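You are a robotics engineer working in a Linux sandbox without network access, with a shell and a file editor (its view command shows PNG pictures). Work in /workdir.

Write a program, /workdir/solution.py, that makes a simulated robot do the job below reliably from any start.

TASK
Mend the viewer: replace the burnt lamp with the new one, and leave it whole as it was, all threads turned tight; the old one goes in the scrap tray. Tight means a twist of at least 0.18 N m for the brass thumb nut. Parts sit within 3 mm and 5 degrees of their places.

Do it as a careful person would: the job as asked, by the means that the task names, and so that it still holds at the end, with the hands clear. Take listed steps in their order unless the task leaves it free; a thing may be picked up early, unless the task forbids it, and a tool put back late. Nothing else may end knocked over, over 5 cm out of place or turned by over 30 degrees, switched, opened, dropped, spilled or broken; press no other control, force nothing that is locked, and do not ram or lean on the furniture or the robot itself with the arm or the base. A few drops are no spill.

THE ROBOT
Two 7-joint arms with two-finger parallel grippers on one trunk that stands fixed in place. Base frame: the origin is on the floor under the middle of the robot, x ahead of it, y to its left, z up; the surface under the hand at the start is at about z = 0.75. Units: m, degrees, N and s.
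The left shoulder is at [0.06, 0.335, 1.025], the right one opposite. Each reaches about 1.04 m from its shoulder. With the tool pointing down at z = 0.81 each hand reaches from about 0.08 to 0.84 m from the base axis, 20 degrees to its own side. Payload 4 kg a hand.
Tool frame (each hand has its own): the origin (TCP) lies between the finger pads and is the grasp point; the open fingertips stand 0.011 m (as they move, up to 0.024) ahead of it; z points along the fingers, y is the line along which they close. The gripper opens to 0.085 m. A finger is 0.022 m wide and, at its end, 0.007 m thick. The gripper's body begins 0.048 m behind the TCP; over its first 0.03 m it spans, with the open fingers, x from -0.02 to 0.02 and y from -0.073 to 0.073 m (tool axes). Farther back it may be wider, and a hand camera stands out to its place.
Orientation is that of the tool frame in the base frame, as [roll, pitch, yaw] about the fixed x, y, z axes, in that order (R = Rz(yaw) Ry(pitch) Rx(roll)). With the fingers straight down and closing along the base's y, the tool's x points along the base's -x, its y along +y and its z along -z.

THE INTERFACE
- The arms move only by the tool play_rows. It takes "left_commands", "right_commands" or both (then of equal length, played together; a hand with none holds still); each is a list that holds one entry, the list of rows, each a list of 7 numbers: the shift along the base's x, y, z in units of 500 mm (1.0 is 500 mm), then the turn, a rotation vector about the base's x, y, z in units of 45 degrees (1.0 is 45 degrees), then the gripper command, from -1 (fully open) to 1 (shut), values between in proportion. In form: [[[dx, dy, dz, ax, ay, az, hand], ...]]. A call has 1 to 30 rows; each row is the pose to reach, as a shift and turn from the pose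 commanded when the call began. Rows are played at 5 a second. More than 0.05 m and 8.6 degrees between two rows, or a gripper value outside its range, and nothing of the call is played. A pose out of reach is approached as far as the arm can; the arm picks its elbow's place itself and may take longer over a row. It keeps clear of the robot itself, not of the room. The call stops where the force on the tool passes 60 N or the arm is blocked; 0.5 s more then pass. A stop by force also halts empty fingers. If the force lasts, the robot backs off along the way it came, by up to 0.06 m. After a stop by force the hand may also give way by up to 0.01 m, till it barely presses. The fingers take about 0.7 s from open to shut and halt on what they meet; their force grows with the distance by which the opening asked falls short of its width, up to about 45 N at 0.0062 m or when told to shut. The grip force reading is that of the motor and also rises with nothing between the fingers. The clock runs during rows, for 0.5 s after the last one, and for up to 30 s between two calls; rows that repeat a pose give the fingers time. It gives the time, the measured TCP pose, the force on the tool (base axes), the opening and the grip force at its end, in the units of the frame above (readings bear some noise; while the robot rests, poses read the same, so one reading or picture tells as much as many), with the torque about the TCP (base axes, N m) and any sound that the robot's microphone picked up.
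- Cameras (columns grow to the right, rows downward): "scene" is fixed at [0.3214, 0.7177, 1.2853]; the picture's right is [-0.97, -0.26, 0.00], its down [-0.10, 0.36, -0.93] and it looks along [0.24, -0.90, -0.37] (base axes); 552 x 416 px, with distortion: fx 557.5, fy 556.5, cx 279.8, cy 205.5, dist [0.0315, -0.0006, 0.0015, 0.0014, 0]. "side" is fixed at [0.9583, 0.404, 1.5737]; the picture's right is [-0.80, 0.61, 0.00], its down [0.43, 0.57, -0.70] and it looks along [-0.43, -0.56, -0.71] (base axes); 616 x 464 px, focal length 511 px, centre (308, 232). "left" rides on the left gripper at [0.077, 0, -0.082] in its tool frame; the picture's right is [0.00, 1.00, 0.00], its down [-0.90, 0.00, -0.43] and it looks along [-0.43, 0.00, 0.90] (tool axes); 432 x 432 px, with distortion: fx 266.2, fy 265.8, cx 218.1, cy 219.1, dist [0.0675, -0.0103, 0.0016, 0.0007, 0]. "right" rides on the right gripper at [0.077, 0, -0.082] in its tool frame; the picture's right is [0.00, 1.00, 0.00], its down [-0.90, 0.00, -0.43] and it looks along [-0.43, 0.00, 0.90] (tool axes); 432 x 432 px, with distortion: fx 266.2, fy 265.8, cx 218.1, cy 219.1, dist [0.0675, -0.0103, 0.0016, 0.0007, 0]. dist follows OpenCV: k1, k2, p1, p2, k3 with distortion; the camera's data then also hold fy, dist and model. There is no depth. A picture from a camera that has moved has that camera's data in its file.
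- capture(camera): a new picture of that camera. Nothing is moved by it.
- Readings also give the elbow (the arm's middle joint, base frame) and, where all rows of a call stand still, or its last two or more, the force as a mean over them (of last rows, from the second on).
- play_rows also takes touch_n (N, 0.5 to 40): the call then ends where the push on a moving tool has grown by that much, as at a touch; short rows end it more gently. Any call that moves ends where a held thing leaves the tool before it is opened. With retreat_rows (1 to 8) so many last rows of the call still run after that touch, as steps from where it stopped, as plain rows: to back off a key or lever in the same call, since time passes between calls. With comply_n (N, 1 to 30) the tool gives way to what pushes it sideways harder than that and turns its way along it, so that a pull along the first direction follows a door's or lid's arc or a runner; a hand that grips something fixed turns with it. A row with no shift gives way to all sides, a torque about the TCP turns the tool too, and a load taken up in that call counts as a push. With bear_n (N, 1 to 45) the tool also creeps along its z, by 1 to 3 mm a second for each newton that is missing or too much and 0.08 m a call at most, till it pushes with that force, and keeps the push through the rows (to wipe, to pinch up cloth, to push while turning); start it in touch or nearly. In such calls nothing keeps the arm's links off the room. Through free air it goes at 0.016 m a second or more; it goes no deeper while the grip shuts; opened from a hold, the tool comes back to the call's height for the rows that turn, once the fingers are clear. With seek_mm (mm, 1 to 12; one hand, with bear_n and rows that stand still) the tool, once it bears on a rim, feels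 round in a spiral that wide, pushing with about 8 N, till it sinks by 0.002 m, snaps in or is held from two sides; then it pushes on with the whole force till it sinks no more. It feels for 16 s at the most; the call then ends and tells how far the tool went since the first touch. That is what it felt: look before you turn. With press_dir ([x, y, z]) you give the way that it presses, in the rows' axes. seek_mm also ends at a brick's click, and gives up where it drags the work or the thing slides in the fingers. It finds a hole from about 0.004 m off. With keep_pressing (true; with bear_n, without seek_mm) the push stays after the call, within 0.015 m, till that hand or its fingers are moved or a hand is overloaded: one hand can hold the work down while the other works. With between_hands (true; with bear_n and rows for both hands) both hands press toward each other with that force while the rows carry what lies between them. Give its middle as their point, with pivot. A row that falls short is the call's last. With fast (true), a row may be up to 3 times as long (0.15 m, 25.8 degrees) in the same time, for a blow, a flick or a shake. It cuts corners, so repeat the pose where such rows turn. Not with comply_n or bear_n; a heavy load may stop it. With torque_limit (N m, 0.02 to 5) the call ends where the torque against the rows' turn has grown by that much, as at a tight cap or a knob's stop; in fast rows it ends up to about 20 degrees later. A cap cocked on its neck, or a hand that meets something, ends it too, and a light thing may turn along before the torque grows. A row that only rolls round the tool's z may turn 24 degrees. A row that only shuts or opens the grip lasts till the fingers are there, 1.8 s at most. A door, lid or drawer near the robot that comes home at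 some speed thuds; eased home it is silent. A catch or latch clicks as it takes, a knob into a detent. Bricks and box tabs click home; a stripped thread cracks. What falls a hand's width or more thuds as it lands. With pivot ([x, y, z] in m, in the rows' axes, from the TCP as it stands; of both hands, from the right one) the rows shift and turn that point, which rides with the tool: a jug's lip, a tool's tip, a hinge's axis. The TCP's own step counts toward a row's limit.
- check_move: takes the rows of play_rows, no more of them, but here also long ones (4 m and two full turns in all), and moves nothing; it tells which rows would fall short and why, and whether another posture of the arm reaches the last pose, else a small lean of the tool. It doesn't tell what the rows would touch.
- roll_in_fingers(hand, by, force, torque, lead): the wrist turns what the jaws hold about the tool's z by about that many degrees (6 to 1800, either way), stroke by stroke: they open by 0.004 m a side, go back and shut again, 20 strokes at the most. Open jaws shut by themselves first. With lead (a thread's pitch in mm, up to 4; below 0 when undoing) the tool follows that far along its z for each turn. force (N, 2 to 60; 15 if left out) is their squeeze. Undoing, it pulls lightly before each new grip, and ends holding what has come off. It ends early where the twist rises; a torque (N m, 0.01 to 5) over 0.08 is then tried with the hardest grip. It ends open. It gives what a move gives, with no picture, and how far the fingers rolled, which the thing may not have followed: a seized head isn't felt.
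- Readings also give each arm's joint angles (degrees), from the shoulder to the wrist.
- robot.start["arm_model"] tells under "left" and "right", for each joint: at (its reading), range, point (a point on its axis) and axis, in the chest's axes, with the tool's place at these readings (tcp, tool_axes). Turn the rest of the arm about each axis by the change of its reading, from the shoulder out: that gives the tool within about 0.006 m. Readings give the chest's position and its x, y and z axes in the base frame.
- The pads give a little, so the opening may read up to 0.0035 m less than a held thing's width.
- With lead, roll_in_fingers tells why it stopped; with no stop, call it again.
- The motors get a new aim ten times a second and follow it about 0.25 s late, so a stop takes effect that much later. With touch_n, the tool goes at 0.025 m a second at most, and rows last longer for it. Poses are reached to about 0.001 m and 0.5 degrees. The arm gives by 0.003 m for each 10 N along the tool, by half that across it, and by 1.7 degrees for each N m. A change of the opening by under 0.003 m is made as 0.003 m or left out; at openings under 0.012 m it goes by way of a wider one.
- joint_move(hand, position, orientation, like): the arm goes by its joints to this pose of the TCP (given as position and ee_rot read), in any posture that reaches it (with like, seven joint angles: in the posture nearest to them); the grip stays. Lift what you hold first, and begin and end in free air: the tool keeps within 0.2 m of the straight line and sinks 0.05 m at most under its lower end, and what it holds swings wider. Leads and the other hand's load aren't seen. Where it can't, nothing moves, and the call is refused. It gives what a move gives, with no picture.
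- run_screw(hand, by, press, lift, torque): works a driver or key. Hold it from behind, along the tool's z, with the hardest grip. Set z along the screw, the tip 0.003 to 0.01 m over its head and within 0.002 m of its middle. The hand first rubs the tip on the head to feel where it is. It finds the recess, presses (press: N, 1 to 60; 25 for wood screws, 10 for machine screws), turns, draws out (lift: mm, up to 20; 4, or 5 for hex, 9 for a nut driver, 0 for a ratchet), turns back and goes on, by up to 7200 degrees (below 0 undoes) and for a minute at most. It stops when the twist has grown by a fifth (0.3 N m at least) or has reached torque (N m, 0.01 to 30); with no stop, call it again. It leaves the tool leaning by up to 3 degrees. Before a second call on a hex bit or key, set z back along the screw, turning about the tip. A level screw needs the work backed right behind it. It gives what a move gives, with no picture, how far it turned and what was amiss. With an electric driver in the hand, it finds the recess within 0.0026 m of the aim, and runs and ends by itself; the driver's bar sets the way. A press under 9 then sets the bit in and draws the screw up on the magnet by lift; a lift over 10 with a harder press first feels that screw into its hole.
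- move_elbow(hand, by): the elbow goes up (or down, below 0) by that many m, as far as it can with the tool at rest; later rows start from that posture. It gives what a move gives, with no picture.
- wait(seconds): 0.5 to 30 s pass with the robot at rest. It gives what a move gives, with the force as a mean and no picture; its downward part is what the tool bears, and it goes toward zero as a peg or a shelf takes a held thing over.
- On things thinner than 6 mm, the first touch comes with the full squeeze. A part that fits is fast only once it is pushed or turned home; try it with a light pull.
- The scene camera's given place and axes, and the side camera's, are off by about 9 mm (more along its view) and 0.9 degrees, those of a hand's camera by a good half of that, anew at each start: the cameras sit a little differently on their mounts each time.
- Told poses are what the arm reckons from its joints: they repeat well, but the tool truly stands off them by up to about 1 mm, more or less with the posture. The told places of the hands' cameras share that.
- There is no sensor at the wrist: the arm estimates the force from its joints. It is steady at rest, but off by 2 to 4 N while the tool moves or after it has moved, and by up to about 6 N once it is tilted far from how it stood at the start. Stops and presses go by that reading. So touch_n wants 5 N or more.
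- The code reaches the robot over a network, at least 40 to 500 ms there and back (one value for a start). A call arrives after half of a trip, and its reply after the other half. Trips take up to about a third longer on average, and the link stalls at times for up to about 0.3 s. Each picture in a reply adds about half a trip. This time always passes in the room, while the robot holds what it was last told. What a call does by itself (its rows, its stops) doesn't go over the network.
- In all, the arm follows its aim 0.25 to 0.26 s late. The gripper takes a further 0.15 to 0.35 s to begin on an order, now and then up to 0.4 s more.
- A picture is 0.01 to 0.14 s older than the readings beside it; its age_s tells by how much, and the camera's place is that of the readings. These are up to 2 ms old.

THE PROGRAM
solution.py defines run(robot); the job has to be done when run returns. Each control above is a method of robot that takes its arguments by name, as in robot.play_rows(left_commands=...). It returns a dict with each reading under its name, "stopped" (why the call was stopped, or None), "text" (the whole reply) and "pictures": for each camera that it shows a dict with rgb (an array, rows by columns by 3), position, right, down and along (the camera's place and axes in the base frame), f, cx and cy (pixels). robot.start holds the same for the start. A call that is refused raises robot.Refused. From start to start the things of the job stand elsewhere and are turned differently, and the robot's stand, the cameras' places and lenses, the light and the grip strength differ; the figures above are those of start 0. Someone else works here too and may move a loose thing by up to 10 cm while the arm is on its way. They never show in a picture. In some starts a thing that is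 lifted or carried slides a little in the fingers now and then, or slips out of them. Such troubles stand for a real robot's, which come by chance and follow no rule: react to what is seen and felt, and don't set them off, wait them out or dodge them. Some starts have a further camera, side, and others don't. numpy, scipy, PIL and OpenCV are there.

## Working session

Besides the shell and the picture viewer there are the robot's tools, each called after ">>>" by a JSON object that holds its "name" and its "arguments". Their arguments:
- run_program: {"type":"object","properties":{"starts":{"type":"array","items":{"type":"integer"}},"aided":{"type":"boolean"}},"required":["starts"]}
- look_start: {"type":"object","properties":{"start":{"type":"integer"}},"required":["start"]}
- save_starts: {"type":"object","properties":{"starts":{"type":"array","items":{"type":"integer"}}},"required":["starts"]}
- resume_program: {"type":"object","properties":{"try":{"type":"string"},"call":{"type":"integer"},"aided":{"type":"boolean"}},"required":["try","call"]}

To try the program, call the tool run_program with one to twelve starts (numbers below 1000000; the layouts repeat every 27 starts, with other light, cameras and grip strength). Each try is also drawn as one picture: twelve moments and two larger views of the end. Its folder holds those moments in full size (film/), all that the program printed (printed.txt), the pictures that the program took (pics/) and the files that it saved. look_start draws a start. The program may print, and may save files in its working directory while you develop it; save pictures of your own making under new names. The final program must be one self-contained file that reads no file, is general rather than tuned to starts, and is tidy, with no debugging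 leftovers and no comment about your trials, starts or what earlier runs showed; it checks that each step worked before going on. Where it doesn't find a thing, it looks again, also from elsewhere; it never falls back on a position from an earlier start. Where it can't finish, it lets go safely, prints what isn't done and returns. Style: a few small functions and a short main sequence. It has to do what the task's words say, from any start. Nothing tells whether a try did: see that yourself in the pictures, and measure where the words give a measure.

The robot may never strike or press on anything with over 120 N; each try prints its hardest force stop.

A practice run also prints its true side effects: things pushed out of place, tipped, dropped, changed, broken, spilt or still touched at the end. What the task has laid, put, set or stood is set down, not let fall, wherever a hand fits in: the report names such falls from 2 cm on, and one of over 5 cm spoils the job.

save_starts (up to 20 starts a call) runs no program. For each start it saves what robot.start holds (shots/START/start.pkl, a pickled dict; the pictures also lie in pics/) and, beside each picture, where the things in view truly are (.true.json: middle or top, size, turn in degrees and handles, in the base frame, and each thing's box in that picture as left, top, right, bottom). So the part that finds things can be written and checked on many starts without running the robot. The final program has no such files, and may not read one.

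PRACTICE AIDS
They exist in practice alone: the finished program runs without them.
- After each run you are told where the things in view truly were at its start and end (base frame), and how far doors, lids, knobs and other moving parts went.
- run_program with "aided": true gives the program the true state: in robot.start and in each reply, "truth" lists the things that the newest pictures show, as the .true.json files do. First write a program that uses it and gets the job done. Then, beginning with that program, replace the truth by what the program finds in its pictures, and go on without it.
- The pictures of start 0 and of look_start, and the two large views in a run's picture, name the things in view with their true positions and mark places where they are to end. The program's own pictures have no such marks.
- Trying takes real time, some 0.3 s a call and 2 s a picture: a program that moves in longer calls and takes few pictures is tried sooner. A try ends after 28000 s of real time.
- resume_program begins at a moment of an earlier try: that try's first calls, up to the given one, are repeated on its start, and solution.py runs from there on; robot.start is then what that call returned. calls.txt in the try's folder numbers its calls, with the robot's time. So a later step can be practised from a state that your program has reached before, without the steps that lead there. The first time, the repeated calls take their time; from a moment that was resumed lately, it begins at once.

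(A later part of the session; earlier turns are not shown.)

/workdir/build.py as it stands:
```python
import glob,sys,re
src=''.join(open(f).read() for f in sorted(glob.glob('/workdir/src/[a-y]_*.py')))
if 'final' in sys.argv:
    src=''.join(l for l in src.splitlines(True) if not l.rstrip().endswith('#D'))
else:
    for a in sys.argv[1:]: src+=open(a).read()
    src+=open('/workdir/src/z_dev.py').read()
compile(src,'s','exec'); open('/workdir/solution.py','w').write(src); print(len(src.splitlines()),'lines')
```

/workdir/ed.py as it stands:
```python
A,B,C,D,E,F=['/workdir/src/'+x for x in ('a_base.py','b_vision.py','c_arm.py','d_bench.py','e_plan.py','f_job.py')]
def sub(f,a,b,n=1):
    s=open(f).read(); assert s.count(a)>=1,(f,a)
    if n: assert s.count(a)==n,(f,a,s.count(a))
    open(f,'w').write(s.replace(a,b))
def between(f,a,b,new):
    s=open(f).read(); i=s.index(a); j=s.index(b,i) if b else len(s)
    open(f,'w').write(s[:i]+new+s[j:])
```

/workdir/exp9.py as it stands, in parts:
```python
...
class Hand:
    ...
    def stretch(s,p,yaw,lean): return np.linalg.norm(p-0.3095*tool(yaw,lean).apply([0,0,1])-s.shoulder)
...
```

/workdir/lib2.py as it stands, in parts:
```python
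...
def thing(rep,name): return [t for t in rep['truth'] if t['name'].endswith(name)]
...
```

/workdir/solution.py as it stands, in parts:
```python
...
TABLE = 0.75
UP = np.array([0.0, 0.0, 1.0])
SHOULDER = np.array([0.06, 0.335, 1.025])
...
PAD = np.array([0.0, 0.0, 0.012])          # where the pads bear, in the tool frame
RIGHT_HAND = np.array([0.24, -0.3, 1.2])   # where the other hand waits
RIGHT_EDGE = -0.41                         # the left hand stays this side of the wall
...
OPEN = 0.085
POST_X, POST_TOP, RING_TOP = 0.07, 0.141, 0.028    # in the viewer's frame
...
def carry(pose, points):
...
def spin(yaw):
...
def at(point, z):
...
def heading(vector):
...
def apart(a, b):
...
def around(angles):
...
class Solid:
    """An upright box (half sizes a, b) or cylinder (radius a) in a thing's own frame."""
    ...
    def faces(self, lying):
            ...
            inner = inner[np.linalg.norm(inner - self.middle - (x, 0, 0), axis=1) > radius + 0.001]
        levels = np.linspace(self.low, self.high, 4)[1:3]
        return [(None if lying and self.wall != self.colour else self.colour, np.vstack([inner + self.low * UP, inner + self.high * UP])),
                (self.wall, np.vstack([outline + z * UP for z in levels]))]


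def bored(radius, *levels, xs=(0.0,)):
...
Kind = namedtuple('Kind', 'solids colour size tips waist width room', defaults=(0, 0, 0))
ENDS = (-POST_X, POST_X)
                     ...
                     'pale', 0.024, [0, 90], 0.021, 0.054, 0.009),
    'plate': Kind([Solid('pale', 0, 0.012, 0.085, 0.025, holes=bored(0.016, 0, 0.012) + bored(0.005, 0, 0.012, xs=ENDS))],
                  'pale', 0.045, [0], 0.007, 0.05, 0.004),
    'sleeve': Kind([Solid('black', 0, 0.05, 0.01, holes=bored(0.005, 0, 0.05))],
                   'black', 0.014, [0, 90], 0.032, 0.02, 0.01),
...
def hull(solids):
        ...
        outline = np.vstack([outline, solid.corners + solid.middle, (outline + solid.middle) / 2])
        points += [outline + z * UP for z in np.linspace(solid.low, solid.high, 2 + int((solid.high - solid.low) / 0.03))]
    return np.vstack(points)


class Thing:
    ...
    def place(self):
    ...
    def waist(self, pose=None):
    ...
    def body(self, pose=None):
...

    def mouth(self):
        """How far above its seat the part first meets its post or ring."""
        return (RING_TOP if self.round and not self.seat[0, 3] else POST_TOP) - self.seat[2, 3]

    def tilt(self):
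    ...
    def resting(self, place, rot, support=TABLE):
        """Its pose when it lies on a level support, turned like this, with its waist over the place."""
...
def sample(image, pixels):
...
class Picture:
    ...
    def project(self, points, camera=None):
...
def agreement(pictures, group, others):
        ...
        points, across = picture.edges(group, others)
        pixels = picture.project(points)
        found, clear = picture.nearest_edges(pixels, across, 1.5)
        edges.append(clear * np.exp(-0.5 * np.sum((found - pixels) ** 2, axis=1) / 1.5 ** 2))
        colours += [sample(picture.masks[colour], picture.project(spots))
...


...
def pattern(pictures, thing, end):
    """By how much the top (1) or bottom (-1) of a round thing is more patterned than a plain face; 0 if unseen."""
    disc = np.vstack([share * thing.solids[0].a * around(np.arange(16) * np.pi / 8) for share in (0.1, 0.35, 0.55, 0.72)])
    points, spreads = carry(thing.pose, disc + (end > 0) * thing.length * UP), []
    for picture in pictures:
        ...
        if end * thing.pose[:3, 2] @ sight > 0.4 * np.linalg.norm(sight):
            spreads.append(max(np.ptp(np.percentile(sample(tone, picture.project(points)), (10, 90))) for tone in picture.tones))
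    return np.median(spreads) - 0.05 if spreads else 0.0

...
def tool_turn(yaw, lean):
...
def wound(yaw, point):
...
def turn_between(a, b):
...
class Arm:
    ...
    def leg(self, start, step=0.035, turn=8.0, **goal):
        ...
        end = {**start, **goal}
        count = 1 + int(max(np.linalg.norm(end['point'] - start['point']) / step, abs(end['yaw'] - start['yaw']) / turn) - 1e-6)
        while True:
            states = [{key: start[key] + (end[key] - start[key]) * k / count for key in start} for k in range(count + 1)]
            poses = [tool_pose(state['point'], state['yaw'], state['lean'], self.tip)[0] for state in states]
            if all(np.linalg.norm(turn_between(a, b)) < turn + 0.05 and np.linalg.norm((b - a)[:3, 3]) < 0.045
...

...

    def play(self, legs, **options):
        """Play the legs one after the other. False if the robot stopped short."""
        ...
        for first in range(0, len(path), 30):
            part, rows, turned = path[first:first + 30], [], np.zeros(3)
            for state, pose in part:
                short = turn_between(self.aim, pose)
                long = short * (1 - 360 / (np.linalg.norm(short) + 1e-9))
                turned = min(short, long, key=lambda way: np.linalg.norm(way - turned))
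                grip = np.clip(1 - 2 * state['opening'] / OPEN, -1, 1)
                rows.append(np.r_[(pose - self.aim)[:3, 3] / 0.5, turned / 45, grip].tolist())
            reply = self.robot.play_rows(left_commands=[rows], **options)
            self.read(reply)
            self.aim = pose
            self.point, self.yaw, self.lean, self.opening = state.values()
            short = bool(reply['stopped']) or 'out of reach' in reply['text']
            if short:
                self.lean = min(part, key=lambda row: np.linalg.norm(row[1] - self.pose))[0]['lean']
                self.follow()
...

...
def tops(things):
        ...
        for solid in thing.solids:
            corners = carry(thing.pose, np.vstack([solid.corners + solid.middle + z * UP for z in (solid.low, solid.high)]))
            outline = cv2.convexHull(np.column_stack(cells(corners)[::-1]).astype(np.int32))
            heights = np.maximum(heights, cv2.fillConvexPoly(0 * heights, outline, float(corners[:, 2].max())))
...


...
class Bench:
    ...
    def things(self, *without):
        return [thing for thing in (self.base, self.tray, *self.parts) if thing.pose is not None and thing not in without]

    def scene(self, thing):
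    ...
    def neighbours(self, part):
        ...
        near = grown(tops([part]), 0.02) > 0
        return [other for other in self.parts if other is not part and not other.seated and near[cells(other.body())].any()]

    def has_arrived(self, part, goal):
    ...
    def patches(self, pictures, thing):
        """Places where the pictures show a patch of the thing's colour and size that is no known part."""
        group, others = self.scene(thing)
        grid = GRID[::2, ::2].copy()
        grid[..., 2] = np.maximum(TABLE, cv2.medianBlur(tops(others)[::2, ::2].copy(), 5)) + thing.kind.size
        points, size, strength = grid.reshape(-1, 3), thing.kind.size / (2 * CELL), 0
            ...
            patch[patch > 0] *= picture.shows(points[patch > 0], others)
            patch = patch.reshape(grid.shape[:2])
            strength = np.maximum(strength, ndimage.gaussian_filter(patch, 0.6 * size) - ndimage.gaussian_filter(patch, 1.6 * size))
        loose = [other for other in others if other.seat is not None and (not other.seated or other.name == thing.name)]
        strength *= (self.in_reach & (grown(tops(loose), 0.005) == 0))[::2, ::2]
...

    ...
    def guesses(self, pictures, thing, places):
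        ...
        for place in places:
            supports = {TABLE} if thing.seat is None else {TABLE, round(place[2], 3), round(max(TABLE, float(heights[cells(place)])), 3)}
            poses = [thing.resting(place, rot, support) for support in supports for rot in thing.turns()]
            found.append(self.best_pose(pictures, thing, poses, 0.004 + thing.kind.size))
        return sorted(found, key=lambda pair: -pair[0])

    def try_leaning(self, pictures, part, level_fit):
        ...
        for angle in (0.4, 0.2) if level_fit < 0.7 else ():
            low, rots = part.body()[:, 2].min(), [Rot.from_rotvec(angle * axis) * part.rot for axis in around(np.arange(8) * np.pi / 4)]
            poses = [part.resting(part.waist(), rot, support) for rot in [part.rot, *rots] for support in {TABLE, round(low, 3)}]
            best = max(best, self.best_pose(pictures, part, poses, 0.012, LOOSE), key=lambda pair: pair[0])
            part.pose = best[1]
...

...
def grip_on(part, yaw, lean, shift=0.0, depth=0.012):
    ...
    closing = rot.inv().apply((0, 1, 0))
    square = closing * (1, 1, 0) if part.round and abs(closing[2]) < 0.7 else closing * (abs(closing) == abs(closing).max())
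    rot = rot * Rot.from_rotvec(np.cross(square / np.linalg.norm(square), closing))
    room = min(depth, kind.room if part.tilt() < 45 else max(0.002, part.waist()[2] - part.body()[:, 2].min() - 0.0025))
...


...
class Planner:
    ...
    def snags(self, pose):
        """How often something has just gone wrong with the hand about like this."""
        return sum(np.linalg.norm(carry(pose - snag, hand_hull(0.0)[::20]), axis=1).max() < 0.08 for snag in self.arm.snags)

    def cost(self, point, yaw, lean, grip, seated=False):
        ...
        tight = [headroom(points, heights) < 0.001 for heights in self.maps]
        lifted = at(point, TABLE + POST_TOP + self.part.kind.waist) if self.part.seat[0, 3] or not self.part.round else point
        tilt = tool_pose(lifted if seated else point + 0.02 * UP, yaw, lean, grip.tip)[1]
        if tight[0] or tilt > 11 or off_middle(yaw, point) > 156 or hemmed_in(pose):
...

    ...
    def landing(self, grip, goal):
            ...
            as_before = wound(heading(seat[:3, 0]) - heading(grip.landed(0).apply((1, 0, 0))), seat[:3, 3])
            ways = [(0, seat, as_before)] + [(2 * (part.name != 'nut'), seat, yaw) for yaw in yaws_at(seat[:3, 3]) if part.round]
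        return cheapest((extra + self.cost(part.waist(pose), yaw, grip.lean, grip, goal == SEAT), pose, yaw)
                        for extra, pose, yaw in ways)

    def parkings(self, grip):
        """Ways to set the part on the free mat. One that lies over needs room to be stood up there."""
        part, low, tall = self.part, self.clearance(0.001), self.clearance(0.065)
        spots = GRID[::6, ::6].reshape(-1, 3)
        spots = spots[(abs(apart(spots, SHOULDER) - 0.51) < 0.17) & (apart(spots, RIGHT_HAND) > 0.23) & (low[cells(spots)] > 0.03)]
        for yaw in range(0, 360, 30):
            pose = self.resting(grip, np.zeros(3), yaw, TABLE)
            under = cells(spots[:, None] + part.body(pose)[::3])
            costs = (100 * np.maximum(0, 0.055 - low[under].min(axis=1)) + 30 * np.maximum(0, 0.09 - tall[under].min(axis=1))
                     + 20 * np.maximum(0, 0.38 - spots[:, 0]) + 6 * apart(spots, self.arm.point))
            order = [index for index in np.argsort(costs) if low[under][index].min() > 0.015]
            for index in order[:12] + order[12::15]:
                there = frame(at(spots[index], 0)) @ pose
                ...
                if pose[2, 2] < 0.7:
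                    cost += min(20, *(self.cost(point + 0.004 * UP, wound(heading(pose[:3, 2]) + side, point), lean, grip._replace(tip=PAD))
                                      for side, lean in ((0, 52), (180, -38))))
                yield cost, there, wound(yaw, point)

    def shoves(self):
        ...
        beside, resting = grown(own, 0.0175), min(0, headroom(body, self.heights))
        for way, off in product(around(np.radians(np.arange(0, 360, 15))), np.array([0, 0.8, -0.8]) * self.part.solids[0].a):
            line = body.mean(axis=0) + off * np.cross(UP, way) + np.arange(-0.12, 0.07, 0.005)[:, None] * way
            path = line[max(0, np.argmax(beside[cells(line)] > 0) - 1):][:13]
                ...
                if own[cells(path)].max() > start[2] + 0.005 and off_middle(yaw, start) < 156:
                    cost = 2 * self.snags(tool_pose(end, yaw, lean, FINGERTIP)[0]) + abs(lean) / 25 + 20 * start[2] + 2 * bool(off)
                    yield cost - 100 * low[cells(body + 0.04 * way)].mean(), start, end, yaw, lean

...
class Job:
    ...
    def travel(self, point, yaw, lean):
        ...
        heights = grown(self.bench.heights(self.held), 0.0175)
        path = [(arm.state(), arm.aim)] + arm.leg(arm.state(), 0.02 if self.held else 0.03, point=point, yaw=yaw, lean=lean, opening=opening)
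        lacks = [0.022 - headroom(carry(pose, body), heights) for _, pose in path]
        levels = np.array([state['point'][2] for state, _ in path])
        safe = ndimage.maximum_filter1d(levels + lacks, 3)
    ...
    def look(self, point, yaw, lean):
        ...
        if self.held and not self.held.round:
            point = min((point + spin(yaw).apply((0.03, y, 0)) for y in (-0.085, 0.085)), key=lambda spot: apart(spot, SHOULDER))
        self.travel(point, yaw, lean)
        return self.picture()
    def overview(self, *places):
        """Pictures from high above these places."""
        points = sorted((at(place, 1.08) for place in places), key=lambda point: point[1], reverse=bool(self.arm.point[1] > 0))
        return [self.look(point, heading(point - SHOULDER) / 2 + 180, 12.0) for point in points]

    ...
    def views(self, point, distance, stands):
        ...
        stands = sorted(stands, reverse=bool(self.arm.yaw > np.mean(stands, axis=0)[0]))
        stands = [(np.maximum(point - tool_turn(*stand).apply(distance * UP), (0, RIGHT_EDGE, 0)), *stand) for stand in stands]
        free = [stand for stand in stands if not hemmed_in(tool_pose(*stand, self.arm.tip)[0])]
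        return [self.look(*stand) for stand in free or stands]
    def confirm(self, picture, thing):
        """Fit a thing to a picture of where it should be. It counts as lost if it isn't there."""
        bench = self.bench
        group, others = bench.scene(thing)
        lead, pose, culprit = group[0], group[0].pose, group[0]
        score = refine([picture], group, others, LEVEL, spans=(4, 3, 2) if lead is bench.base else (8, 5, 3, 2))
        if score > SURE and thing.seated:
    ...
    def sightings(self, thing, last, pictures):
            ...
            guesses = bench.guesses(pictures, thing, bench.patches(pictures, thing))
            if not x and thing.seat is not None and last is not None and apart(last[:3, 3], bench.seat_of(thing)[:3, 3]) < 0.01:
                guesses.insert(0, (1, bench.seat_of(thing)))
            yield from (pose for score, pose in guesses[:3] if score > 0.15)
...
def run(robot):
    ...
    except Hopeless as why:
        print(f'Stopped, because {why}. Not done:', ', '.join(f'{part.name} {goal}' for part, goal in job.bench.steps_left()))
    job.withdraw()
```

```bash
cd /workdir && grep -l -E "CRASH" runs/*/printed.txt | tr '\n' ' '; python3 - <<'E'
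from ed import *
sub(A,"""        levels = np.linspace(self.low, self.high, 4)[1:3]
        return [(None if lying and self.wall != self.colour else self.colour, np.vstack([inner + self.low * UP, inner + self.high * UP])),
                (self.wall, np.vstack([outline + z * UP for z in levels]))]
""","""        ends = np.vstack([inner + z * UP for z in (self.low, self.high)])
        walls = np.vstack([outline + z * UP for z in np.linspace(self.low, self.high, 4)[1:3]])
        return [(None if lying and self.wall != self.colour else self.colour, ends), (self.wall, walls)]
""")
sub(A,"""    'plate': Kind([Solid('pale', 0, 0.012, 0.085, 0.025, holes=bored(0.016, 0, 0.012) + bored(0.005, 0, 0.012, xs=ENDS))],
""","""    'plate': Kind([Solid('pale', 0, 0.012, 0.085, 0.025,
                         holes=bored(0.016, 0, 0.012) + bored(0.005, 0, 0.012, xs=ENDS))],
""")
sub(A,"""        points += [outline + z * UP for z in np.linspace(solid.low, solid.high, 2 + int((solid.high - solid.low) / 0.03))]
""","""        levels = np.linspace(solid.low, solid.high, 2 + int((solid.high - solid.low) / 0.03))
        points += [outline + z * UP for z in levels]
""")
sub(B,"""    disc = np.vstack([share * thing.solids[0].a * around(np.arange(16) * np.pi / 8) for share in (0.1, 0.35, 0.55, 0.72)])
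""","""    ring = thing.solids[0].a * around(np.arange(16) * np.pi / 8)
    disc = np.vstack([share * ring for share in (0.1, 0.35, 0.55, 0.72)])
""")
sub(B,"""            spreads.append(max(np.ptp(np.percentile(sample(tone, picture.project(points)), (10, 90))) for tone in picture.tones))
""","""            pixels = picture.project(points)
            spreads.append(max(np.ptp(np.percentile(sample(tone, pixels), (10, 90))) for tone in picture.tones))
""")
sub(C,"""        count = 1 + int(max(np.linalg.norm(end['point'] - start['point']) / step, abs(end['yaw'] - start['yaw']) / turn) - 1e-6)
        while True:
            states = [{key: start[key] + (end[key] - start[key]) * k / count for key in start} for k in range(count + 1)]
""","""        change = {key: end[key] - start[key] for key in start}
        count = 1 + int(max(np.linalg.norm(change['point']) / step, abs(change['yaw']) / turn) - 1e-6)
        while True:
            states = [{key: start[key] + change[key] * k / count for key in start} for k in range(count + 1)]
""")
sub(C,"""            part, rows, turned = path[first:first + 30], [], np.zeros(3)
            for state, pose in part:
                short = turn_between(self.aim, pose)
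                long = short * (1 - 360 / (np.linalg.norm(short) + 1e-9))
                turned = min(short, long, key=lambda way: np.linalg.norm(way - turned))
                grip = np.clip(1 - 2 * state['opening'] / OPEN, -1, 1)
                rows.append(np.r_[(pose - self.aim)[:3, 3] / 0.5, turned / 45, grip].tolist())
            reply = self.robot.play_rows(left_commands=[rows], **options)
            self.read(reply)
            self.aim = pose
""","""            stretch = path[first:first + 30]
            reply = self.robot.play_rows(left_commands=[self.rows(stretch)], **options)
            self.read(reply)
            state, self.aim = stretch[-1]
""")
sub(C,"min(part, key=lambda row","min(stretch, key=lambda row")
sub(C,"""    def play(self, legs, **options):""","""    def rows(self, path):
        \"\"\"The path as the robot takes it: shifts and turns from the commanded pose.\"\"\"
        rows, turned = [], np.zeros(3)
        for state, pose in path:
            short = turn_between(self.aim, pose)
            long = short * (1 - 360 / (np.linalg.norm(short) + 1e-9))
            turned = min(short, long, key=lambda way: np.linalg.norm(way - turned))
            grip = np.clip(1 - 2 * state['opening'] / OPEN, -1, 1)
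            rows.append(np.r_[(pose - self.aim)[:3, 3] / 0.5, turned / 45, grip].tolist())
        return rows

    def play(self, legs, **options):""")
sub(D,"""            corners = carry(thing.pose, np.vstack([solid.corners + solid.middle + z * UP for z in (solid.low, solid.high)]))
""","""            corners = np.vstack([solid.corners + solid.middle + z * UP for z in (solid.low, solid.high)])
            corners = carry(thing.pose, corners)
""")
sub(D,"""        return [thing for thing in (self.base, self.tray, *self.parts) if thing.pose is not None and thing not in without]
""","""        known = [thing for thing in (self.base, self.tray, *self.parts) if thing.pose is not None]
        return [thing for thing in known if thing not in without]
""")
sub(D,"""        return [other for other in self.parts if other is not part and not other.seated and near[cells(other.body())].any()]
""","""        loose = [other for other in self.parts if other is not part and not other.seated]
        return [other for other in loose if near[cells(other.body())].any()]
""")
sub(D,"""        group, others = self.scene(thing)
        grid = GRID[::2, ::2].copy()
""","""        others, grid = self.scene(thing)[1], GRID[::2, ::2].copy()
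""")
sub(D,"""            patch = patch.reshape(grid.shape[:2])
            strength = np.maximum(strength, ndimage.gaussian_filter(patch, 0.6 * size) - ndimage.gaussian_filter(patch, 1.6 * size))
""","""            core, halo = (ndimage.gaussian_filter(patch.reshape(grid.shape[:2]), share * size) for share in (0.6, 1.6))
            strength = np.maximum(strength, core - halo)
""")
sub(D,"""            supports = {TABLE} if thing.seat is None else {TABLE, round(place[2], 3), round(max(TABLE, float(heights[cells(place)])), 3)}
""","""            supports = {TABLE}
            if thing.seat is not None:
                supports |= {round(place[2], 3), round(max(TABLE, float(heights[cells(place)])), 3)}
""")
sub(D,"""            low, rots = part.body()[:, 2].min(), [Rot.from_rotvec(angle * axis) * part.rot for axis in around(np.arange(8) * np.pi / 4)]
            poses = [part.resting(part.waist(), rot, support) for rot in [part.rot, *rots] for support in {TABLE, round(low, 3)}]
""","""            supports = {TABLE, round(part.body()[:, 2].min(), 3)}
            rots = [Rot.from_rotvec(angle * axis) * part.rot for axis in around(np.arange(8) * np.pi / 4)]
            poses = [part.resting(part.waist(), rot, support) for rot in [part.rot, *rots] for support in supports]
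""")
sub(E,"""    square = closing * (1, 1, 0) if part.round and abs(closing[2]) < 0.7 else closing * (abs(closing) == abs(closing).max())
""","""    square = closing * ((1, 1, 0) if part.round and abs(closing[2]) < 0.7 else abs(closing) == abs(closing).max())
""")
sub(E,"""        return sum(np.linalg.norm(carry(pose - snag, hand_hull(0.0)[::20]), axis=1).max() < 0.08 for snag in self.arm.snags)
""","""        points = hand_hull(0.0)[::20]
        return sum(np.linalg.norm(carry(pose - snag, points), axis=1).max() < 0.08 for snag in self.arm.snags)
""")
sub(E,"""        lifted = at(point, TABLE + POST_TOP + self.part.kind.waist) if self.part.seat[0, 3] or not self.part.round else point
""","""        lifted = at(point, TABLE + POST_TOP + self.part.kind.waist) if self.part.on_posts() else point
""")
sub(A,"""    def mouth(self):
        \"\"\"How far above its seat the part first meets its post or ring.\"\"\"
        return (RING_TOP if self.round and not self.seat[0, 3] else POST_TOP) - self.seat[2, 3]
""","""    def on_posts(self):
        return bool(self.seat[0, 3]) or not self.round

    def mouth(self):
        \"\"\"How far above its seat the part first meets its post or ring.\"\"\"
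        return (POST_TOP if self.on_posts() else RING_TOP) - self.seat[2, 3]
""")
sub(E,"""            ways = [(0, seat, as_before)] + [(2 * (part.name != 'nut'), seat, yaw) for yaw in yaws_at(seat[:3, 3]) if part.round]
""","""            others = yaws_at(seat[:3, 3]) if part.round else []
            ways = [(0, seat, as_before)] + [(2 * (part.name != 'nut'), seat, yaw) for yaw in others]
""")
sub(E,"""        spots = GRID[::6, ::6].reshape(-1, 3)
        spots = spots[(abs(apart(spots, SHOULDER) - 0.51) < 0.17) & (apart(spots, RIGHT_HAND) > 0.23) & (low[cells(spots)] > 0.03)]
""","""        spots = GRID[::6, ::6][low[::6, ::6] > 0.03]
        spots = spots[(abs(apart(spots, SHOULDER) - 0.51) < 0.17) & (apart(spots, RIGHT_HAND) > 0.23)]
""")
sub(E,"""            costs = (100 * np.maximum(0, 0.055 - low[under].min(axis=1)) + 30 * np.maximum(0, 0.09 - tall[under].min(axis=1))
                     + 20 * np.maximum(0, 0.38 - spots[:, 0]) + 6 * apart(spots, self.arm.point))
            order = [index for index in np.argsort(costs) if low[under][index].min() > 0.015]
""","""            room = low[under].min(axis=1)
            costs = (100 * np.maximum(0, 0.055 - room) + 30 * np.maximum(0, 0.09 - tall[under].min(axis=1))
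                     + 20 * np.maximum(0, 0.38 - spots[:, 0]) + 6 * apart(spots, self.arm.point))
            order = [index for index in np.argsort(costs) if room[index] > 0.015]
""")
sub(E,"""                    cost += min(20, *(self.cost(point + 0.004 * UP, wound(heading(pose[:3, 2]) + side, point), lean, grip._replace(tip=PAD))
                                      for side, lean in ((0, 52), (180, -38))))
""","""                    stands = zip(yaws_at(point, heading(pose[:3, 2]) + np.array([0, 180])), (52, -38))
                    cost += min(20, *(self.cost(point + 0.004 * UP, *stand, grip._replace(tip=PAD)) for stand in stands))
""")
sub(E,"""        for way, off in product(around(np.radians(np.arange(0, 360, 15))), np.array([0, 0.8, -0.8]) * self.part.solids[0].a):
""","""        offsets = np.array([0, 0.8, -0.8]) * self.part.solids[0].a
        for way, off in product(around(np.radians(np.arange(0, 360, 15))), offsets):
""")
sub(E,"""                    cost = 2 * self.snags(tool_pose(end, yaw, lean, FINGERTIP)[0]) + abs(lean) / 25 + 20 * start[2] + 2 * bool(off)
                    yield cost - 100""","""                    cost = 2 * self.snags(tool_pose(end, yaw, lean, FINGERTIP)[0]) + 2 * bool(off) + abs(lean) / 25
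                    yield cost + 20 * start[2] - 100""")
sub(F,"""        path = [(arm.state(), arm.aim)] + arm.leg(arm.state(), 0.02 if self.held else 0.03, point=point, yaw=yaw, lean=lean, opening=opening)
""","""        path = [(arm.state(), arm.aim)]
        path += arm.leg(arm.state(), 0.02 if self.held else 0.03, point=point, yaw=yaw, lean=lean, opening=opening)
""")
sub(F,"""            point = min((point + spin(yaw).apply((0.03, y, 0)) for y in (-0.085, 0.085)), key=lambda spot: apart(spot, SHOULDER))
""","""            sides = [point + spin(yaw).apply((0.03, y, 0)) for y in (-0.085, 0.085)]
            point = min(sides, key=lambda side: apart(side, SHOULDER))
""")
sub(F,"""        points = sorted((at(place, 1.08) for place in places), key=lambda point: point[1], reverse=bool(self.arm.point[1] > 0))
""","""        points = [at(place, 1.08) for place in places]
        points.sort(key=lambda point: point[1], reverse=bool(self.arm.point[1] > 0))
""")
sub(F,"""        stands = [(np.maximum(point - tool_turn(*stand).apply(distance * UP), (0, RIGHT_EDGE, 0)), *stand) for stand in stands]
""","""        stands = [(np.maximum(point - tool_turn(yaw, lean).apply(distance * UP), (0, RIGHT_EDGE, 0)), yaw, lean)
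                  for yaw, lean in stands]
""")
sub(F,"""        bench = self.bench
        for x in (None, 0.54, 0.42, 0.64):
""","""        bench = self.bench
        by_seat = thing.seat is not None and last is not None and apart(last[:3, 3], bench.seat_of(thing)[:3, 3]) < 0.01
        for x in (None, 0.54, 0.42, 0.64):
""")
sub(F,"""            if not x and thing.seat is not None and last is not None and apart(last[:3, 3], bench.seat_of(thing)[:3, 3]) < 0.01:
""","""            if by_seat and not x:
""")
sub(F,"""        print(f'Stopped, because {why}. Not done:', ', '.join(f'{part.name} {goal}' for part, goal in job.bench.steps_left()))
""","""        left = ', '.join(f'{part.name} {goal}' for part, goal in job.bench.steps_left())
        print(f'Stopped, because {why}. Not done: {left}.')
""")
E
python3 build.py final; awk 'length>120{print FNR": "$0}' solution.py
```

```text
runs/016_start3/printed.txt 1528 lines
1042:                     cost += min(20, *(self.cost(point + 0.004 * UP, *stand, grip._replace(tip=PAD)) for stand in stands))
```

```bash
cd /workdir && tail -8 runs/016_start3/log.txt | cut -c1-200; python3 - <<'E'
from ed import *
sub(E,"""                    stands = zip(yaws_at(point, heading(pose[:3, 2]) + np.array([0, 180])), (52, -38))
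                    cost += min(20, *(self.cost(point + 0.004 * UP, *stand, grip._replace(tip=PAD)) for stand in stands))
""","""                    cost += self.standing_up(point + 0.004 * UP, heading(pose[:3, 2]), grip._replace(tip=PAD))
""")
sub(E,"""    def parkings(self, grip):""","""    def standing_up(self, point, top, grip):
        \"\"\"How awkward it is to stand up a part that lies there with its top toward this heading.\"\"\"
        return min(20, *(self.cost(point, wound(top + side, point), lean, grip) for side, lean in ((0, 52), (180, -38))))

    def parkings(self, grip):""")
sub(E,"""        return min(20, *(self.cost(point, wound(top + side, point), lean, grip) for side, lean in ((0, 52), (180, -38))))
""","""        stands = (wound(top, point), 52), (wound(top + 180, point), -38)
        return min(20, *(self.cost(point, yaw, lean, grip) for yaw, lean in stands))
""")
E
python3 build.py final; awk 'length>120{print FNR": "$0}' solution.py; sed -n '/^def refine/,/^def agreement/p' solution.py | head -5; sed -n '/def play/,/def move/p' solution.py
```

```text
    ~~~~~~~~~~~^^^^^^^^^^^^^^^^^^
  File "solution.py", line 972, in travel
    arm.move(*legs[1:])
    ~~~~~~~~^^^^^^^^^^^
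  File "solution.py", line 531, in move
    raise Failed('the arm was stopped')
<run_path>.Failed: the arm was stopped

1532 lines
def refine(pictures, group, others, slack, axes=None, spans=(5, 3, 2), mount_slack=0):
    """Move the group (and the camera's mount) till its edges match the pictures.

    slack gives the likely error of the shift and the turn, in the given axes or the base's.
    """
    def play(self, legs, **options):
        """Play the legs one after the other. False if the robot stopped short."""
        state, path = self.state(), self.rejoin()
        for leg in legs:
            path += self.leg(state, **leg)
            state, self.target = path[-1]
        for first in range(0, len(path), 30):
            stretch = path[first:first + 30]
            reply = self.robot.play_rows(left_commands=[self.rows(stretch)], **options)
            self.read(reply)
            state, self.aim = stretch[-1]
            self.point, self.yaw, self.lean, self.opening = state.values()
            short = bool(reply['stopped']) or 'out of reach' in reply['text']
            if short:
                self.lean = min(stretch, key=lambda row: np.linalg.norm(row[1] - self.pose))[0]['lean']
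                self.follow()
            if self.gap < self.least_gap:
                raise Failed('the part slipped out of the fingers')
            if short:
                return False
        return True

    def move(self, *legs):
```

>>> {"name": "run_program", "arguments": {"starts": [200,201,202,203,204,205,206,207,208,209,210,211]}}

```text
start 200: the program ran to its end; ended at 1009 s after 526 calls; force stops 0; side effects: none; picture: runs/026_start200/film.png
truly, at the start (base frame, m): viewer base middle [0.523, -0.049, 0.821], turned -80.0 degrees; lamp middle [0.589, 0.124, 0.763], turned 96.0 degrees; white diffuser middle [0.523, -0.049, 0.79], turned -80.0 degrees; stage plate middle [0.523, -0.049, 0.814], turned -80.0 degrees; camera bridge middle [0.523, -0.049, 0.901], turned -80.0 degrees; black spacer sleeve middle [0.512, 0.02, 0.845], turned -80.0 degrees; black spacer sleeve middle [0.535, -0.118, 0.845], turned -80.0 degrees; brass thumb nut middle [0.512, 0.02, 0.889], turned -80.0 degrees; brass thumb nut middle [0.535, -0.118, 0.889], turned -80.0 degrees; scrap tray top [0.693, -0.109, 0.753], turned -98.0 degrees
truly, at the end (base frame, m): viewer base middle [0.523, -0.049, 0.821], turned -80.0 degrees; lamp middle [0.524, -0.048, 0.785], turned -158.0 degrees; white diffuser middle [0.523, -0.049, 0.79], turned -76.0 degrees; stage plate middle [0.524, -0.048, 0.814], turned -80.0 degrees; camera bridge middle [0.523, -0.048, 0.901], turned -80.0 degrees; black spacer sleeve middle [0.511, 0.021, 0.845], turned -79.0 degrees; black spacer sleeve middle [0.535, -0.118, 0.845], turned -80.0 degrees; brass thumb nut middle [0.512, 0.02, 0.889], turned -157.0 degrees; brass thumb nut middle [0.535, -0.118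, 0.89], turned -7.0 degrees; burnt lamp middle [0.694, -0.11, 0.766], turned -76.0 degrees; scrap tray top [0.693, -0.109, 0.753], turned -98.0 degrees; scrap tray middle [0.693, -0.109, 0.77], turned 82.0 degrees

start 201: the program ran to its end; ended at 1178 s after 525 calls; force stops 0; side effects: none; picture: runs/026_start201/film.png
truly, at the start (base frame, m): viewer base middle [0.488, 0.061, 0.821], turned -88.0 degrees; lamp middle [0.721, 0.16, 0.763], turned 169.0 degrees; white diffuser middle [0.488, 0.061, 0.79], turned -88.0 degrees; stage plate middle [0.488, 0.061, 0.814], turned -88.0 degrees; camera bridge middle [0.488, 0.061, 0.901], turned -88.0 degrees; black spacer sleeve middle [0.485, 0.131, 0.845], turned -88.0 degrees; black spacer sleeve middle [0.491, -0.009, 0.845], turned -88.0 degrees; brass thumb nut middle [0.485, 0.131, 0.889], turned -88.0 degrees; brass thumb nut middle [0.491, -0.009, 0.889], turned -88.0 degrees; scrap tray top [0.702, -0.034, 0.753], turned 76.0 degrees
truly, at the end (base frame, m): viewer base middle [0.487, 0.062, 0.821], turned -87.0 degrees; lamp middle [0.487, 0.062, 0.785], turned -93.0 degrees; white diffuser middle [0.487, 0.062, 0.79], turned -87.0 degrees; stage plate middle [0.487, 0.061, 0.814], turned -87.0 degrees; camera bridge middle [0.486, 0.062, 0.901], turned -88.0 degrees; black spacer sleeve middle [0.484, 0.131, 0.845], turned -85.0 degrees; black spacer sleeve middle [0.49, -0.009, 0.845], turned -87.0 degrees; brass thumb nut middle [0.484, 0.132, 0.889], turned 157.0 degrees; brass thumb nut middle [0.49, -0.008, 0.89], turned -4.0 degrees; burnt lamp middle [0.702, -0.035, 0.766], turned -85.0 degrees; scrap tray top [0.702, -0.034, 0.753], turned 76.0 degrees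; scrap tray middle [0.702, -0.034, 0.77], turned -104.0 degrees

start 202: the program ran to its end; ended at 1233 s after 589 calls; force stops 0; side effects: none; picture: runs/026_start202/film.png
truly, at the start (base frame, m): viewer base middle [0.635, -0.006, 0.821], turned -58.0 degrees; lamp middle [0.64, 0.168, 0.763], turned 122.0 degrees; white diffuser middle [0.635, -0.006, 0.79], turned -58.0 degrees; stage plate middle [0.635, -0.006, 0.814], turned -58.0 degrees; camera bridge middle [0.635, -0.006, 0.901], turned -58.0 degrees; black spacer sleeve middle [0.598, 0.054, 0.845], turned -58.0 degrees; black spacer sleeve middle [0.672, -0.065, 0.845], turned -58.0 degrees; brass thumb nut middle [0.598, 0.054, 0.889], turned -58.0 degrees; brass thumb nut middle [0.672, -0.065, 0.889], turned -58.0 degrees; scrap tray top [0.57, -0.315, 0.753], turned 90.0 degrees
truly, at the end (base frame, m): viewer base middle [0.634, -0.006, 0.821], turned -59.0 degrees; lamp middle [0.634, -0.006, 0.785], turned -107.0 degrees; white diffuser middle [0.635, -0.006, 0.79], turned -60.0 degrees; stage plate middle [0.634, -0.006, 0.814], turned -59.0 degrees; camera bridge middle [0.634, -0.006, 0.901], turned -59.0 degrees; black spacer sleeve middle [0.598, 0.053, 0.845], turned -52.0 degrees; black spacer sleeve middle [0.671, -0.066, 0.845], turned -60.0 degrees; brass thumb nut middle [0.598, 0.054, 0.889], turned -60.0 degrees; brass thumb nut middle [0.671, -0.066, 0.89], turned 113.0 degrees; burnt lamp middle [0.569, -0.317, 0.766], turned -125.0 degrees; scrap tray top [0.57, -0.315, 0.753], turned 90.0 degrees; leaflet middle [0.859, -0.149, 0.883], turned -94.0 degrees; scrap tray middle [0.57, -0.315, 0.77], turned -90.0 degrees

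start 203: the program ran to its end; ended at 1124 s after 525 calls; force stops 0; side effects: none; picture: runs/026_start203/film.png
truly, at the start (base frame, m): viewer base middle [0.685, 0.042, 0.821], turned -119.0 degrees; lamp middle [0.409, 0.177, 0.763], turned -159.0 degrees; white diffuser middle [0.685, 0.042, 0.79], turned -119.0 degrees; stage plate middle [0.685, 0.042, 0.814], turned -119.0 degrees; camera bridge middle [0.685, 0.042, 0.901], turned -119.0 degrees; black spacer sleeve middle [0.719, 0.103, 0.845], turned -119.0 degrees; black spacer sleeve middle [0.651, -0.019, 0.845], turned -119.0 degrees; brass thumb nut middle [0.719, 0.103, 0.889], turned -119.0 degrees; brass thumb nut middle [0.651, -0.019, 0.889], turned -119.0 degrees; scrap tray top [0.57, -0.215, 0.753], turned 90.0 degrees; scrap tray middle [0.57, -0.215, 0.77], turned -90.0 degrees
truly, at the end (base frame, m): viewer base middle [0.685, 0.042, 0.821], turned -120.0 degrees; lamp middle [0.685, 0.041, 0.785], turned -113.0 degrees; white diffuser middle [0.686, 0.042, 0.79], turned -120.0 degrees; stage plate middle [0.686, 0.042, 0.814], turned -119.0 degrees; camera bridge middle [0.685, 0.043, 0.901], turned -120.0 degrees; black spacer sleeve middle [0.72, 0.103, 0.845], turned -119.0 degrees; black spacer sleeve middle [0.651, -0.019, 0.845], turned -118.0 degrees; brass thumb nut middle [0.72, 0.103, 0.889], turned -81.0 degrees; brass thumb nut middle [0.651, -0.019, 0.89], turned -118.0 degrees; burnt lamp middle [0.571, -0.215, 0.766], turned -142.0 degrees; scrap tray top [0.57, -0.215, 0.753], turned 90.0 degrees; scrap tray middle [0.57, -0.215, 0.77], turned -90.0 degrees; leaflet middle [0.955, 0.015, 0.883], turned -85.0 degrees

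start 204: the program ran to its end; ended at 1159 s after 535 calls; force stops 0; side effects: none; picture: runs/026_start204/film.png
truly, at the start (base frame, m): viewer base middle [0.637, 0.2, 0.821], turned -58.0 degrees; lamp middle [0.682, -0.11, 0.763], turned 148.0 degrees; white diffuser middle [0.637, 0.2, 0.79], turned -58.0 degrees; stage plate middle [0.637, 0.2, 0.814], turned -58.0 degrees; camera bridge middle [0.637, 0.2, 0.901], turned -58.0 degrees; black spacer sleeve middle [0.6, 0.259, 0.845], turned -58.0 degrees; black spacer sleeve middle [0.674, 0.14, 0.845], turned -58.0 degrees; brass thumb nut middle [0.6, 0.259, 0.889], turned -58.0 degrees; brass thumb nut middle [0.674, 0.14, 0.889], turned -58.0 degrees; scrap tray top [0.562, -0.006, 0.753], turned -82.0 degrees; scrap tray middle [0.562, -0.006, 0.77], turned 98.0 degrees
truly, at the end (base frame, m): viewer base middle [0.637, 0.2, 0.821], turned -58.0 degrees; lamp middle [0.638, 0.201, 0.785], turned -89.0 degrees; white diffuser middle [0.638, 0.201, 0.79], turned 46.0 degrees; stage plate middle [0.638, 0.2, 0.814], turned -58.0 degrees; camera bridge middle [0.637, 0.2, 0.901], turned -59.0 degrees; black spacer sleeve middle [0.6, 0.26, 0.845], turned -59.0 degrees; black spacer sleeve middle [0.673, 0.14, 0.845], turned -56.0 degrees; brass thumb nut middle [0.6, 0.26, 0.889], turned -105.0 degrees; brass thumb nut middle [0.674, 0.141, 0.89], turned 73.0 degrees; burnt lamp middle [0.563, -0.005, 0.766], turned -64.0 degrees; scrap tray top [0.562, -0.006, 0.753], turned -82.0 degrees; leaflet middle [0.892, 0.05, 0.883], turned -97.0 degrees; scrap tray middle [0.562, -0.006, 0.77], turned 98.0 degrees
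Starting over: the diffuser is not where it should be.

start 205: the program ran to its end; ended at 968 s after 523 calls; force stops 0; side effects: none; picture: runs/026_start205/film.png
truly, at the start (base frame, m): viewer base middle [0.487, 0.061, 0.821], turned -50.0 degrees; lamp middle [0.7, 0.058, 0.763], turned -68.0 degrees; white diffuser middle [0.487, 0.061, 0.79], turned -50.0 degrees; stage plate middle [0.487, 0.061, 0.814], turned -50.0 degrees; camera bridge middle [0.487, 0.061, 0.901], turned -50.0 degrees; black spacer sleeve middle [0.442, 0.114, 0.845], turned -50.0 degrees; black spacer sleeve middle [0.532, 0.007, 0.845], turned -50.0 degrees; brass thumb nut middle [0.442, 0.114, 0.889], turned -50.0 degrees; brass thumb nut middle [0.532, 0.007, 0.889], turned -50.0 degrees; scrap tray top [0.687, -0.116, 0.753], turned -113.0 degrees; green catch cup middle [0.515, 0.435, 0.771], turned -90.0 degrees
truly, at the end (base frame, m): viewer base middle [0.487, 0.061, 0.821], turned -50.0 degrees; lamp middle [0.488, 0.061, 0.785], turned 50.0 degrees; white diffuser middle [0.488, 0.061, 0.79], turned -50.0 degrees; stage plate middle [0.487, 0.061, 0.814], turned -50.0 degrees; camera bridge middle [0.487, 0.061, 0.901], turned -50.0 degrees; black spacer sleeve middle [0.442, 0.114, 0.845], turned -38.0 degrees; black spacer sleeve middle [0.532, 0.007, 0.845], turned -48.0 degrees; brass thumb nut middle [0.442, 0.114, 0.889], turned -78.0 degrees; brass thumb nut middle [0.532, 0.008, 0.89], turned 50.0 degrees; burnt lamp middle [0.687, -0.117, 0.766], turned 7.0 degrees; scrap tray top [0.687, -0.116, 0.753], turned -113.0 degrees; scrap tray middle [0.687, -0.116, 0.77], turned 67.0 degrees

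start 206: the program ran to its end; ended at 1017 s after 529 calls; force stops 0; side effects: none; picture: runs/026_start206/film.png
truly, at the start (base frame, m): viewer base middle [0.478, 0.044, 0.821], turned -44.0 degrees; lamp middle [0.716, 0.107, 0.763], turned -93.0 degrees; white diffuser middle [0.478, 0.044, 0.79], turned -44.0 degrees; stage plate middle [0.478, 0.044, 0.814], turned -44.0 degrees; camera bridge middle [0.478, 0.044, 0.901], turned -44.0 degrees; black spacer sleeve middle [0.427, 0.092, 0.845], turned -44.0 degrees; black spacer sleeve middle [0.528, -0.005, 0.845], turned -44.0 degrees; brass thumb nut middle [0.427, 0.092, 0.889], turned -44.0 degrees; brass thumb nut middle [0.528, -0.005, 0.889], turned -44.0 degrees; scrap tray top [0.713, -0.004, 0.753], turned -101.0 degrees; scrap tray middle [0.713, -0.004, 0.77], turned 79.0 degrees
truly, at the end (base frame, m): viewer base middle [0.478, 0.045, 0.821], turned -44.0 degrees; lamp middle [0.479, 0.045, 0.785], turned 26.0 degrees; white diffuser middle [0.479, 0.045, 0.79], turned -47.0 degrees; stage plate middle [0.478, 0.045, 0.814], turned -44.0 degrees; camera bridge middle [0.478, 0.045, 0.901], turned -44.0 degrees; black spacer sleeve middle [0.428, 0.094, 0.845], turned -44.0 degrees; black spacer sleeve middle [0.528, -0.004, 0.845], turned -40.0 degrees; brass thumb nut middle [0.428, 0.093, 0.889], turned -40.0 degrees; brass thumb nut middle [0.529, -0.004, 0.89], turned 27.0 degrees; burnt lamp middle [0.715, -0.005, 0.766], turned -8.0 degrees; scrap tray top [0.713, -0.004, 0.753], turned -101.0 degrees; scrap tray middle [0.713, -0.004, 0.77], turned 79.0 degrees

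start 207: the program ran to its end; ended at 1144 s after 521 calls; force stops 0; side effects: none; picture: runs/026_start207/film.png
truly, at the start (base frame, m): viewer base middle [0.56, 0.072, 0.821], turned -63.0 degrees; lamp middle [0.712, 0.029, 0.763], turned 94.0 degrees; white diffuser middle [0.56, 0.072, 0.79], turned -63.0 degrees; stage plate middle [0.56, 0.072, 0.814], turned -63.0 degrees; camera bridge middle [0.56, 0.072, 0.901], turned -63.0 degrees; black spacer sleeve middle [0.529, 0.135, 0.845], turned -63.0 degrees; black spacer sleeve middle [0.592, 0.01, 0.845], turned -63.0 degrees; brass thumb nut middle [0.529, 0.135, 0.889], turned -63.0 degrees; brass thumb nut middle [0.592, 0.01, 0.889], turned -63.0 degrees; scrap tray top [0.67, -0.215, 0.753], turned 90.0 degrees; scrap tray middle [0.67, -0.215, 0.77], turned -90.0 degrees
truly, at the end (base frame, m): viewer base middle [0.56, 0.072, 0.821], turned -63.0 degrees; lamp middle [0.56, 0.072, 0.785], turned -142.0 degrees; white diffuser middle [0.561, 0.072, 0.79], turned -69.0 degrees; stage plate middle [0.56, 0.073, 0.814], turned -63.0 degrees; camera bridge middle [0.56, 0.072, 0.901], turned -64.0 degrees; black spacer sleeve middle [0.529, 0.135, 0.845], turned -66.0 degrees; black spacer sleeve middle [0.592, 0.01, 0.845], turned -63.0 degrees; brass thumb nut middle [0.529, 0.135, 0.889], turned -88.0 degrees; brass thumb nut middle [0.592, 0.01, 0.89], turned 13.0 degrees; burnt lamp middle [0.67, -0.215, 0.766], turned 57.0 degrees; scrap tray top [0.67, -0.215, 0.753], turned 90.0 degrees; scrap tray middle [0.67, -0.215, 0.77], turned -90.0 degrees; leaflet middle [0.95, -0.045, 0.883], turned -81.0 degrees

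start 208: the program ran to its end; ended at 1066 s after 542 calls; force stops 0; side effects: none; picture: runs/026_start208/film.png
truly, at the start (base frame, m): viewer base middle [0.561, -0.063, 0.821], turned -56.0 degrees; lamp middle [0.595, 0.162, 0.763], turned -146.0 degrees; white diffuser middle [0.561, -0.063, 0.79], turned -56.0 degrees; stage plate middle [0.561, -0.063, 0.814], turned -56.0 degrees; camera bridge middle [0.561, -0.063, 0.901], turned -56.0 degrees; black spacer sleeve middle [0.523, -0.005, 0.845], turned -56.0 degrees; black spacer sleeve middle [0.6, -0.121, 0.845], turned -56.0 degrees; brass thumb nut middle [0.523, -0.005, 0.889], turned -56.0 degrees; brass thumb nut middle [0.6, -0.121, 0.889], turned -56.0 degrees; scrap tray top [0.742, -0.028, 0.753], turned 75.0 degrees
truly, at the end (base frame, m): viewer base middle [0.562, -0.063, 0.821], turned -56.0 degrees; lamp middle [0.562, -0.062, 0.785], turned -9.0 degrees; white diffuser middle [0.561, -0.062, 0.79], turned -55.0 degrees; stage plate middle [0.562, -0.063, 0.814], turned -56.0 degrees; camera bridge middle [0.561, -0.062, 0.901], turned -57.0 degrees; black spacer sleeve middle [0.522, -0.004, 0.845], turned -45.0 degrees; black spacer sleeve middle [0.6, -0.121, 0.845], turned -56.0 degrees; brass thumb nut middle [0.523, -0.004, 0.889], turned -59.0 degrees; brass thumb nut middle [0.6, -0.121, 0.89], turned 14.0 degrees; burnt lamp middle [0.743, -0.028, 0.766], turned -1.0 degrees; scrap tray top [0.742, -0.028, 0.753], turned 75.0 degrees; scrap tray middle [0.742, -0.028, 0.77], turned -105.0 degrees
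Starting over: the bridge met something on its way down.
Starting over: the bridge met something on its way down.

start 209: the program ran to its end; ended at 972 s after 517 calls; force stops 0; side effects: none; picture: runs/026_start209/film.png
truly, at the start (base frame, m): viewer base middle [0.637, 0.068, 0.821], turned -151.0 degrees; lamp middle [0.625, 0.237, 0.763], turned 80.0 degrees; white diffuser middle [0.637, 0.068, 0.79], turned -151.0 degrees; stage plate middle [0.637, 0.068, 0.814], turned -151.0 degrees; camera bridge middle [0.637, 0.068, 0.901], turned -151.0 degrees; black spacer sleeve middle [0.699, 0.101, 0.845], turned -151.0 degrees; black spacer sleeve middle [0.576, 0.034, 0.845], turned -151.0 degrees; brass thumb nut middle [0.699, 0.101, 0.889], turned -151.0 degrees; brass thumb nut middle [0.576, 0.034, 0.889], turned -151.0 degrees; scrap tray top [0.57, -0.215, 0.753], turned 90.0 degrees; scrap tray middle [0.57, -0.215, 0.77], turned -90.0 degrees
truly, at the end (base frame, m): viewer base middle [0.637, 0.068, 0.821], turned -152.0 degrees; lamp middle [0.637, 0.068, 0.785], turned 117.0 degrees; white diffuser middle [0.638, 0.068, 0.79], turned -151.0 degrees; stage plate middle [0.637, 0.068, 0.814], turned -152.0 degrees; camera bridge middle [0.637, 0.068, 0.901], turned -152.0 degrees; black spacer sleeve middle [0.698, 0.102, 0.845], turned -155.0 degrees; black spacer sleeve middle [0.576, 0.035, 0.845], turned -153.0 degrees; brass thumb nut middle [0.699, 0.101, 0.889], turned -144.0 degrees; brass thumb nut middle [0.575, 0.035, 0.889], turned -146.0 degrees; burnt lamp middle [0.57, -0.215, 0.766], turned 171.0 degrees; scrap tray top [0.57, -0.215, 0.753], turned 90.0 degrees; leaflet middle [0.883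, -0.022, 0.883], turned -84.0 degrees; scrap tray middle [0.57, -0.215, 0.77], turned -90.0 degrees

start 210: the program ran to its end; ended at 1163 s after 522 calls; force stops 0; side effects: none; picture: runs/026_start210/film.png
truly, at the start (base frame, m): viewer base middle [0.697, 0.115, 0.821], turned -91.0 degrees; lamp middle [0.511, 0.065, 0.763], turned 178.0 degrees; white diffuser middle [0.697, 0.115, 0.79], turned -91.0 degrees; stage plate middle [0.697, 0.115, 0.814], turned -91.0 degrees; camera bridge middle [0.697, 0.115, 0.901], turned -91.0 degrees; black spacer sleeve middle [0.699, 0.185, 0.845], turned -91.0 degrees; black spacer sleeve middle [0.696, 0.045, 0.845], turned -91.0 degrees; brass thumb nut middle [0.699, 0.185, 0.889], turned -91.0 degrees; brass thumb nut middle [0.696, 0.045, 0.889], turned -91.0 degrees; scrap tray top [0.57, -0.215, 0.753], turned 90.0 degrees
truly, at the end (base frame, m): viewer base middle [0.697, 0.115, 0.821], turned -91.0 degrees; lamp middle [0.697, 0.116, 0.785], turned -104.0 degrees; white diffuser middle [0.698, 0.115, 0.79], turned -84.0 degrees; stage plate middle [0.697, 0.115, 0.814], turned -91.0 degrees; camera bridge middle [0.697, 0.116, 0.901], turned -91.0 degrees; black spacer sleeve middle [0.699, 0.185, 0.845], turned -107.0 degrees; black spacer sleeve middle [0.696, 0.044, 0.845], turned -73.0 degrees; brass thumb nut middle [0.699, 0.185, 0.889], turned 129.0 degrees; brass thumb nut middle [0.696, 0.045, 0.89], turned -139.0 degrees; burnt lamp middle [0.567, -0.216, 0.766], turned 151.0 degrees; scrap tray top [0.57, -0.215, 0.753], turned 90.0 degrees; leaflet middle [0.958, 0.111, 0.883], turned -85.0 degrees; scrap tray middle [0.57, -0.215, 0.77], turned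 -90.0 degrees

start 211: the program ran to its end; ended at 1081 s after 523 calls; force stops 0; side effects: none; picture: runs/026_start211/film.png
truly, at the start (base frame, m): viewer base middle [0.587, 0.062, 0.821], turned -99.0 degrees; lamp middle [0.733, 0.229, 0.763], turned 102.0 degrees; white diffuser middle [0.587, 0.062, 0.79], turned -99.0 degrees; stage plate middle [0.587, 0.062, 0.814], turned -99.0 degrees; camera bridge middle [0.587, 0.062, 0.901], turned -99.0 degrees; black spacer sleeve middle [0.598, 0.131, 0.845], turned -99.0 degrees; black spacer sleeve middle [0.576, -0.007, 0.845], turned -99.0 degrees; brass thumb nut middle [0.598, 0.131, 0.889], turned -99.0 degrees; brass thumb nut middle [0.576, -0.007, 0.889], turned -99.0 degrees; scrap tray top [0.658, -0.158, 0.753], turned -112.0 degrees
truly, at the end (base frame, m): viewer base middle [0.587, 0.062, 0.821], turned -99.0 degrees; lamp middle [0.587, 0.063, 0.785], turned -170.0 degrees; white diffuser middle [0.587, 0.063, 0.79], turned -100.0 degrees; stage plate middle [0.587, 0.063, 0.814], turned -99.0 degrees; camera bridge middle [0.587, 0.063, 0.901], turned -99.0 degrees; black spacer sleeve middle [0.598, 0.132, 0.845], turned -114.0 degrees; black spacer sleeve middle [0.576, -0.007, 0.845], turned -100.0 degrees; brass thumb nut middle [0.598, 0.132, 0.889], turned 137.0 degrees; brass thumb nut middle [0.576, -0.007, 0.89], turned -89.0 degrees; burnt lamp middle [0.659, -0.157, 0.766], turned 100.0 degrees; scrap tray top [0.658, -0.158, 0.753], turned -112.0 degrees; scrap tray middle [0.658, -0.158, 0.77], turned 68.0 degrees
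```

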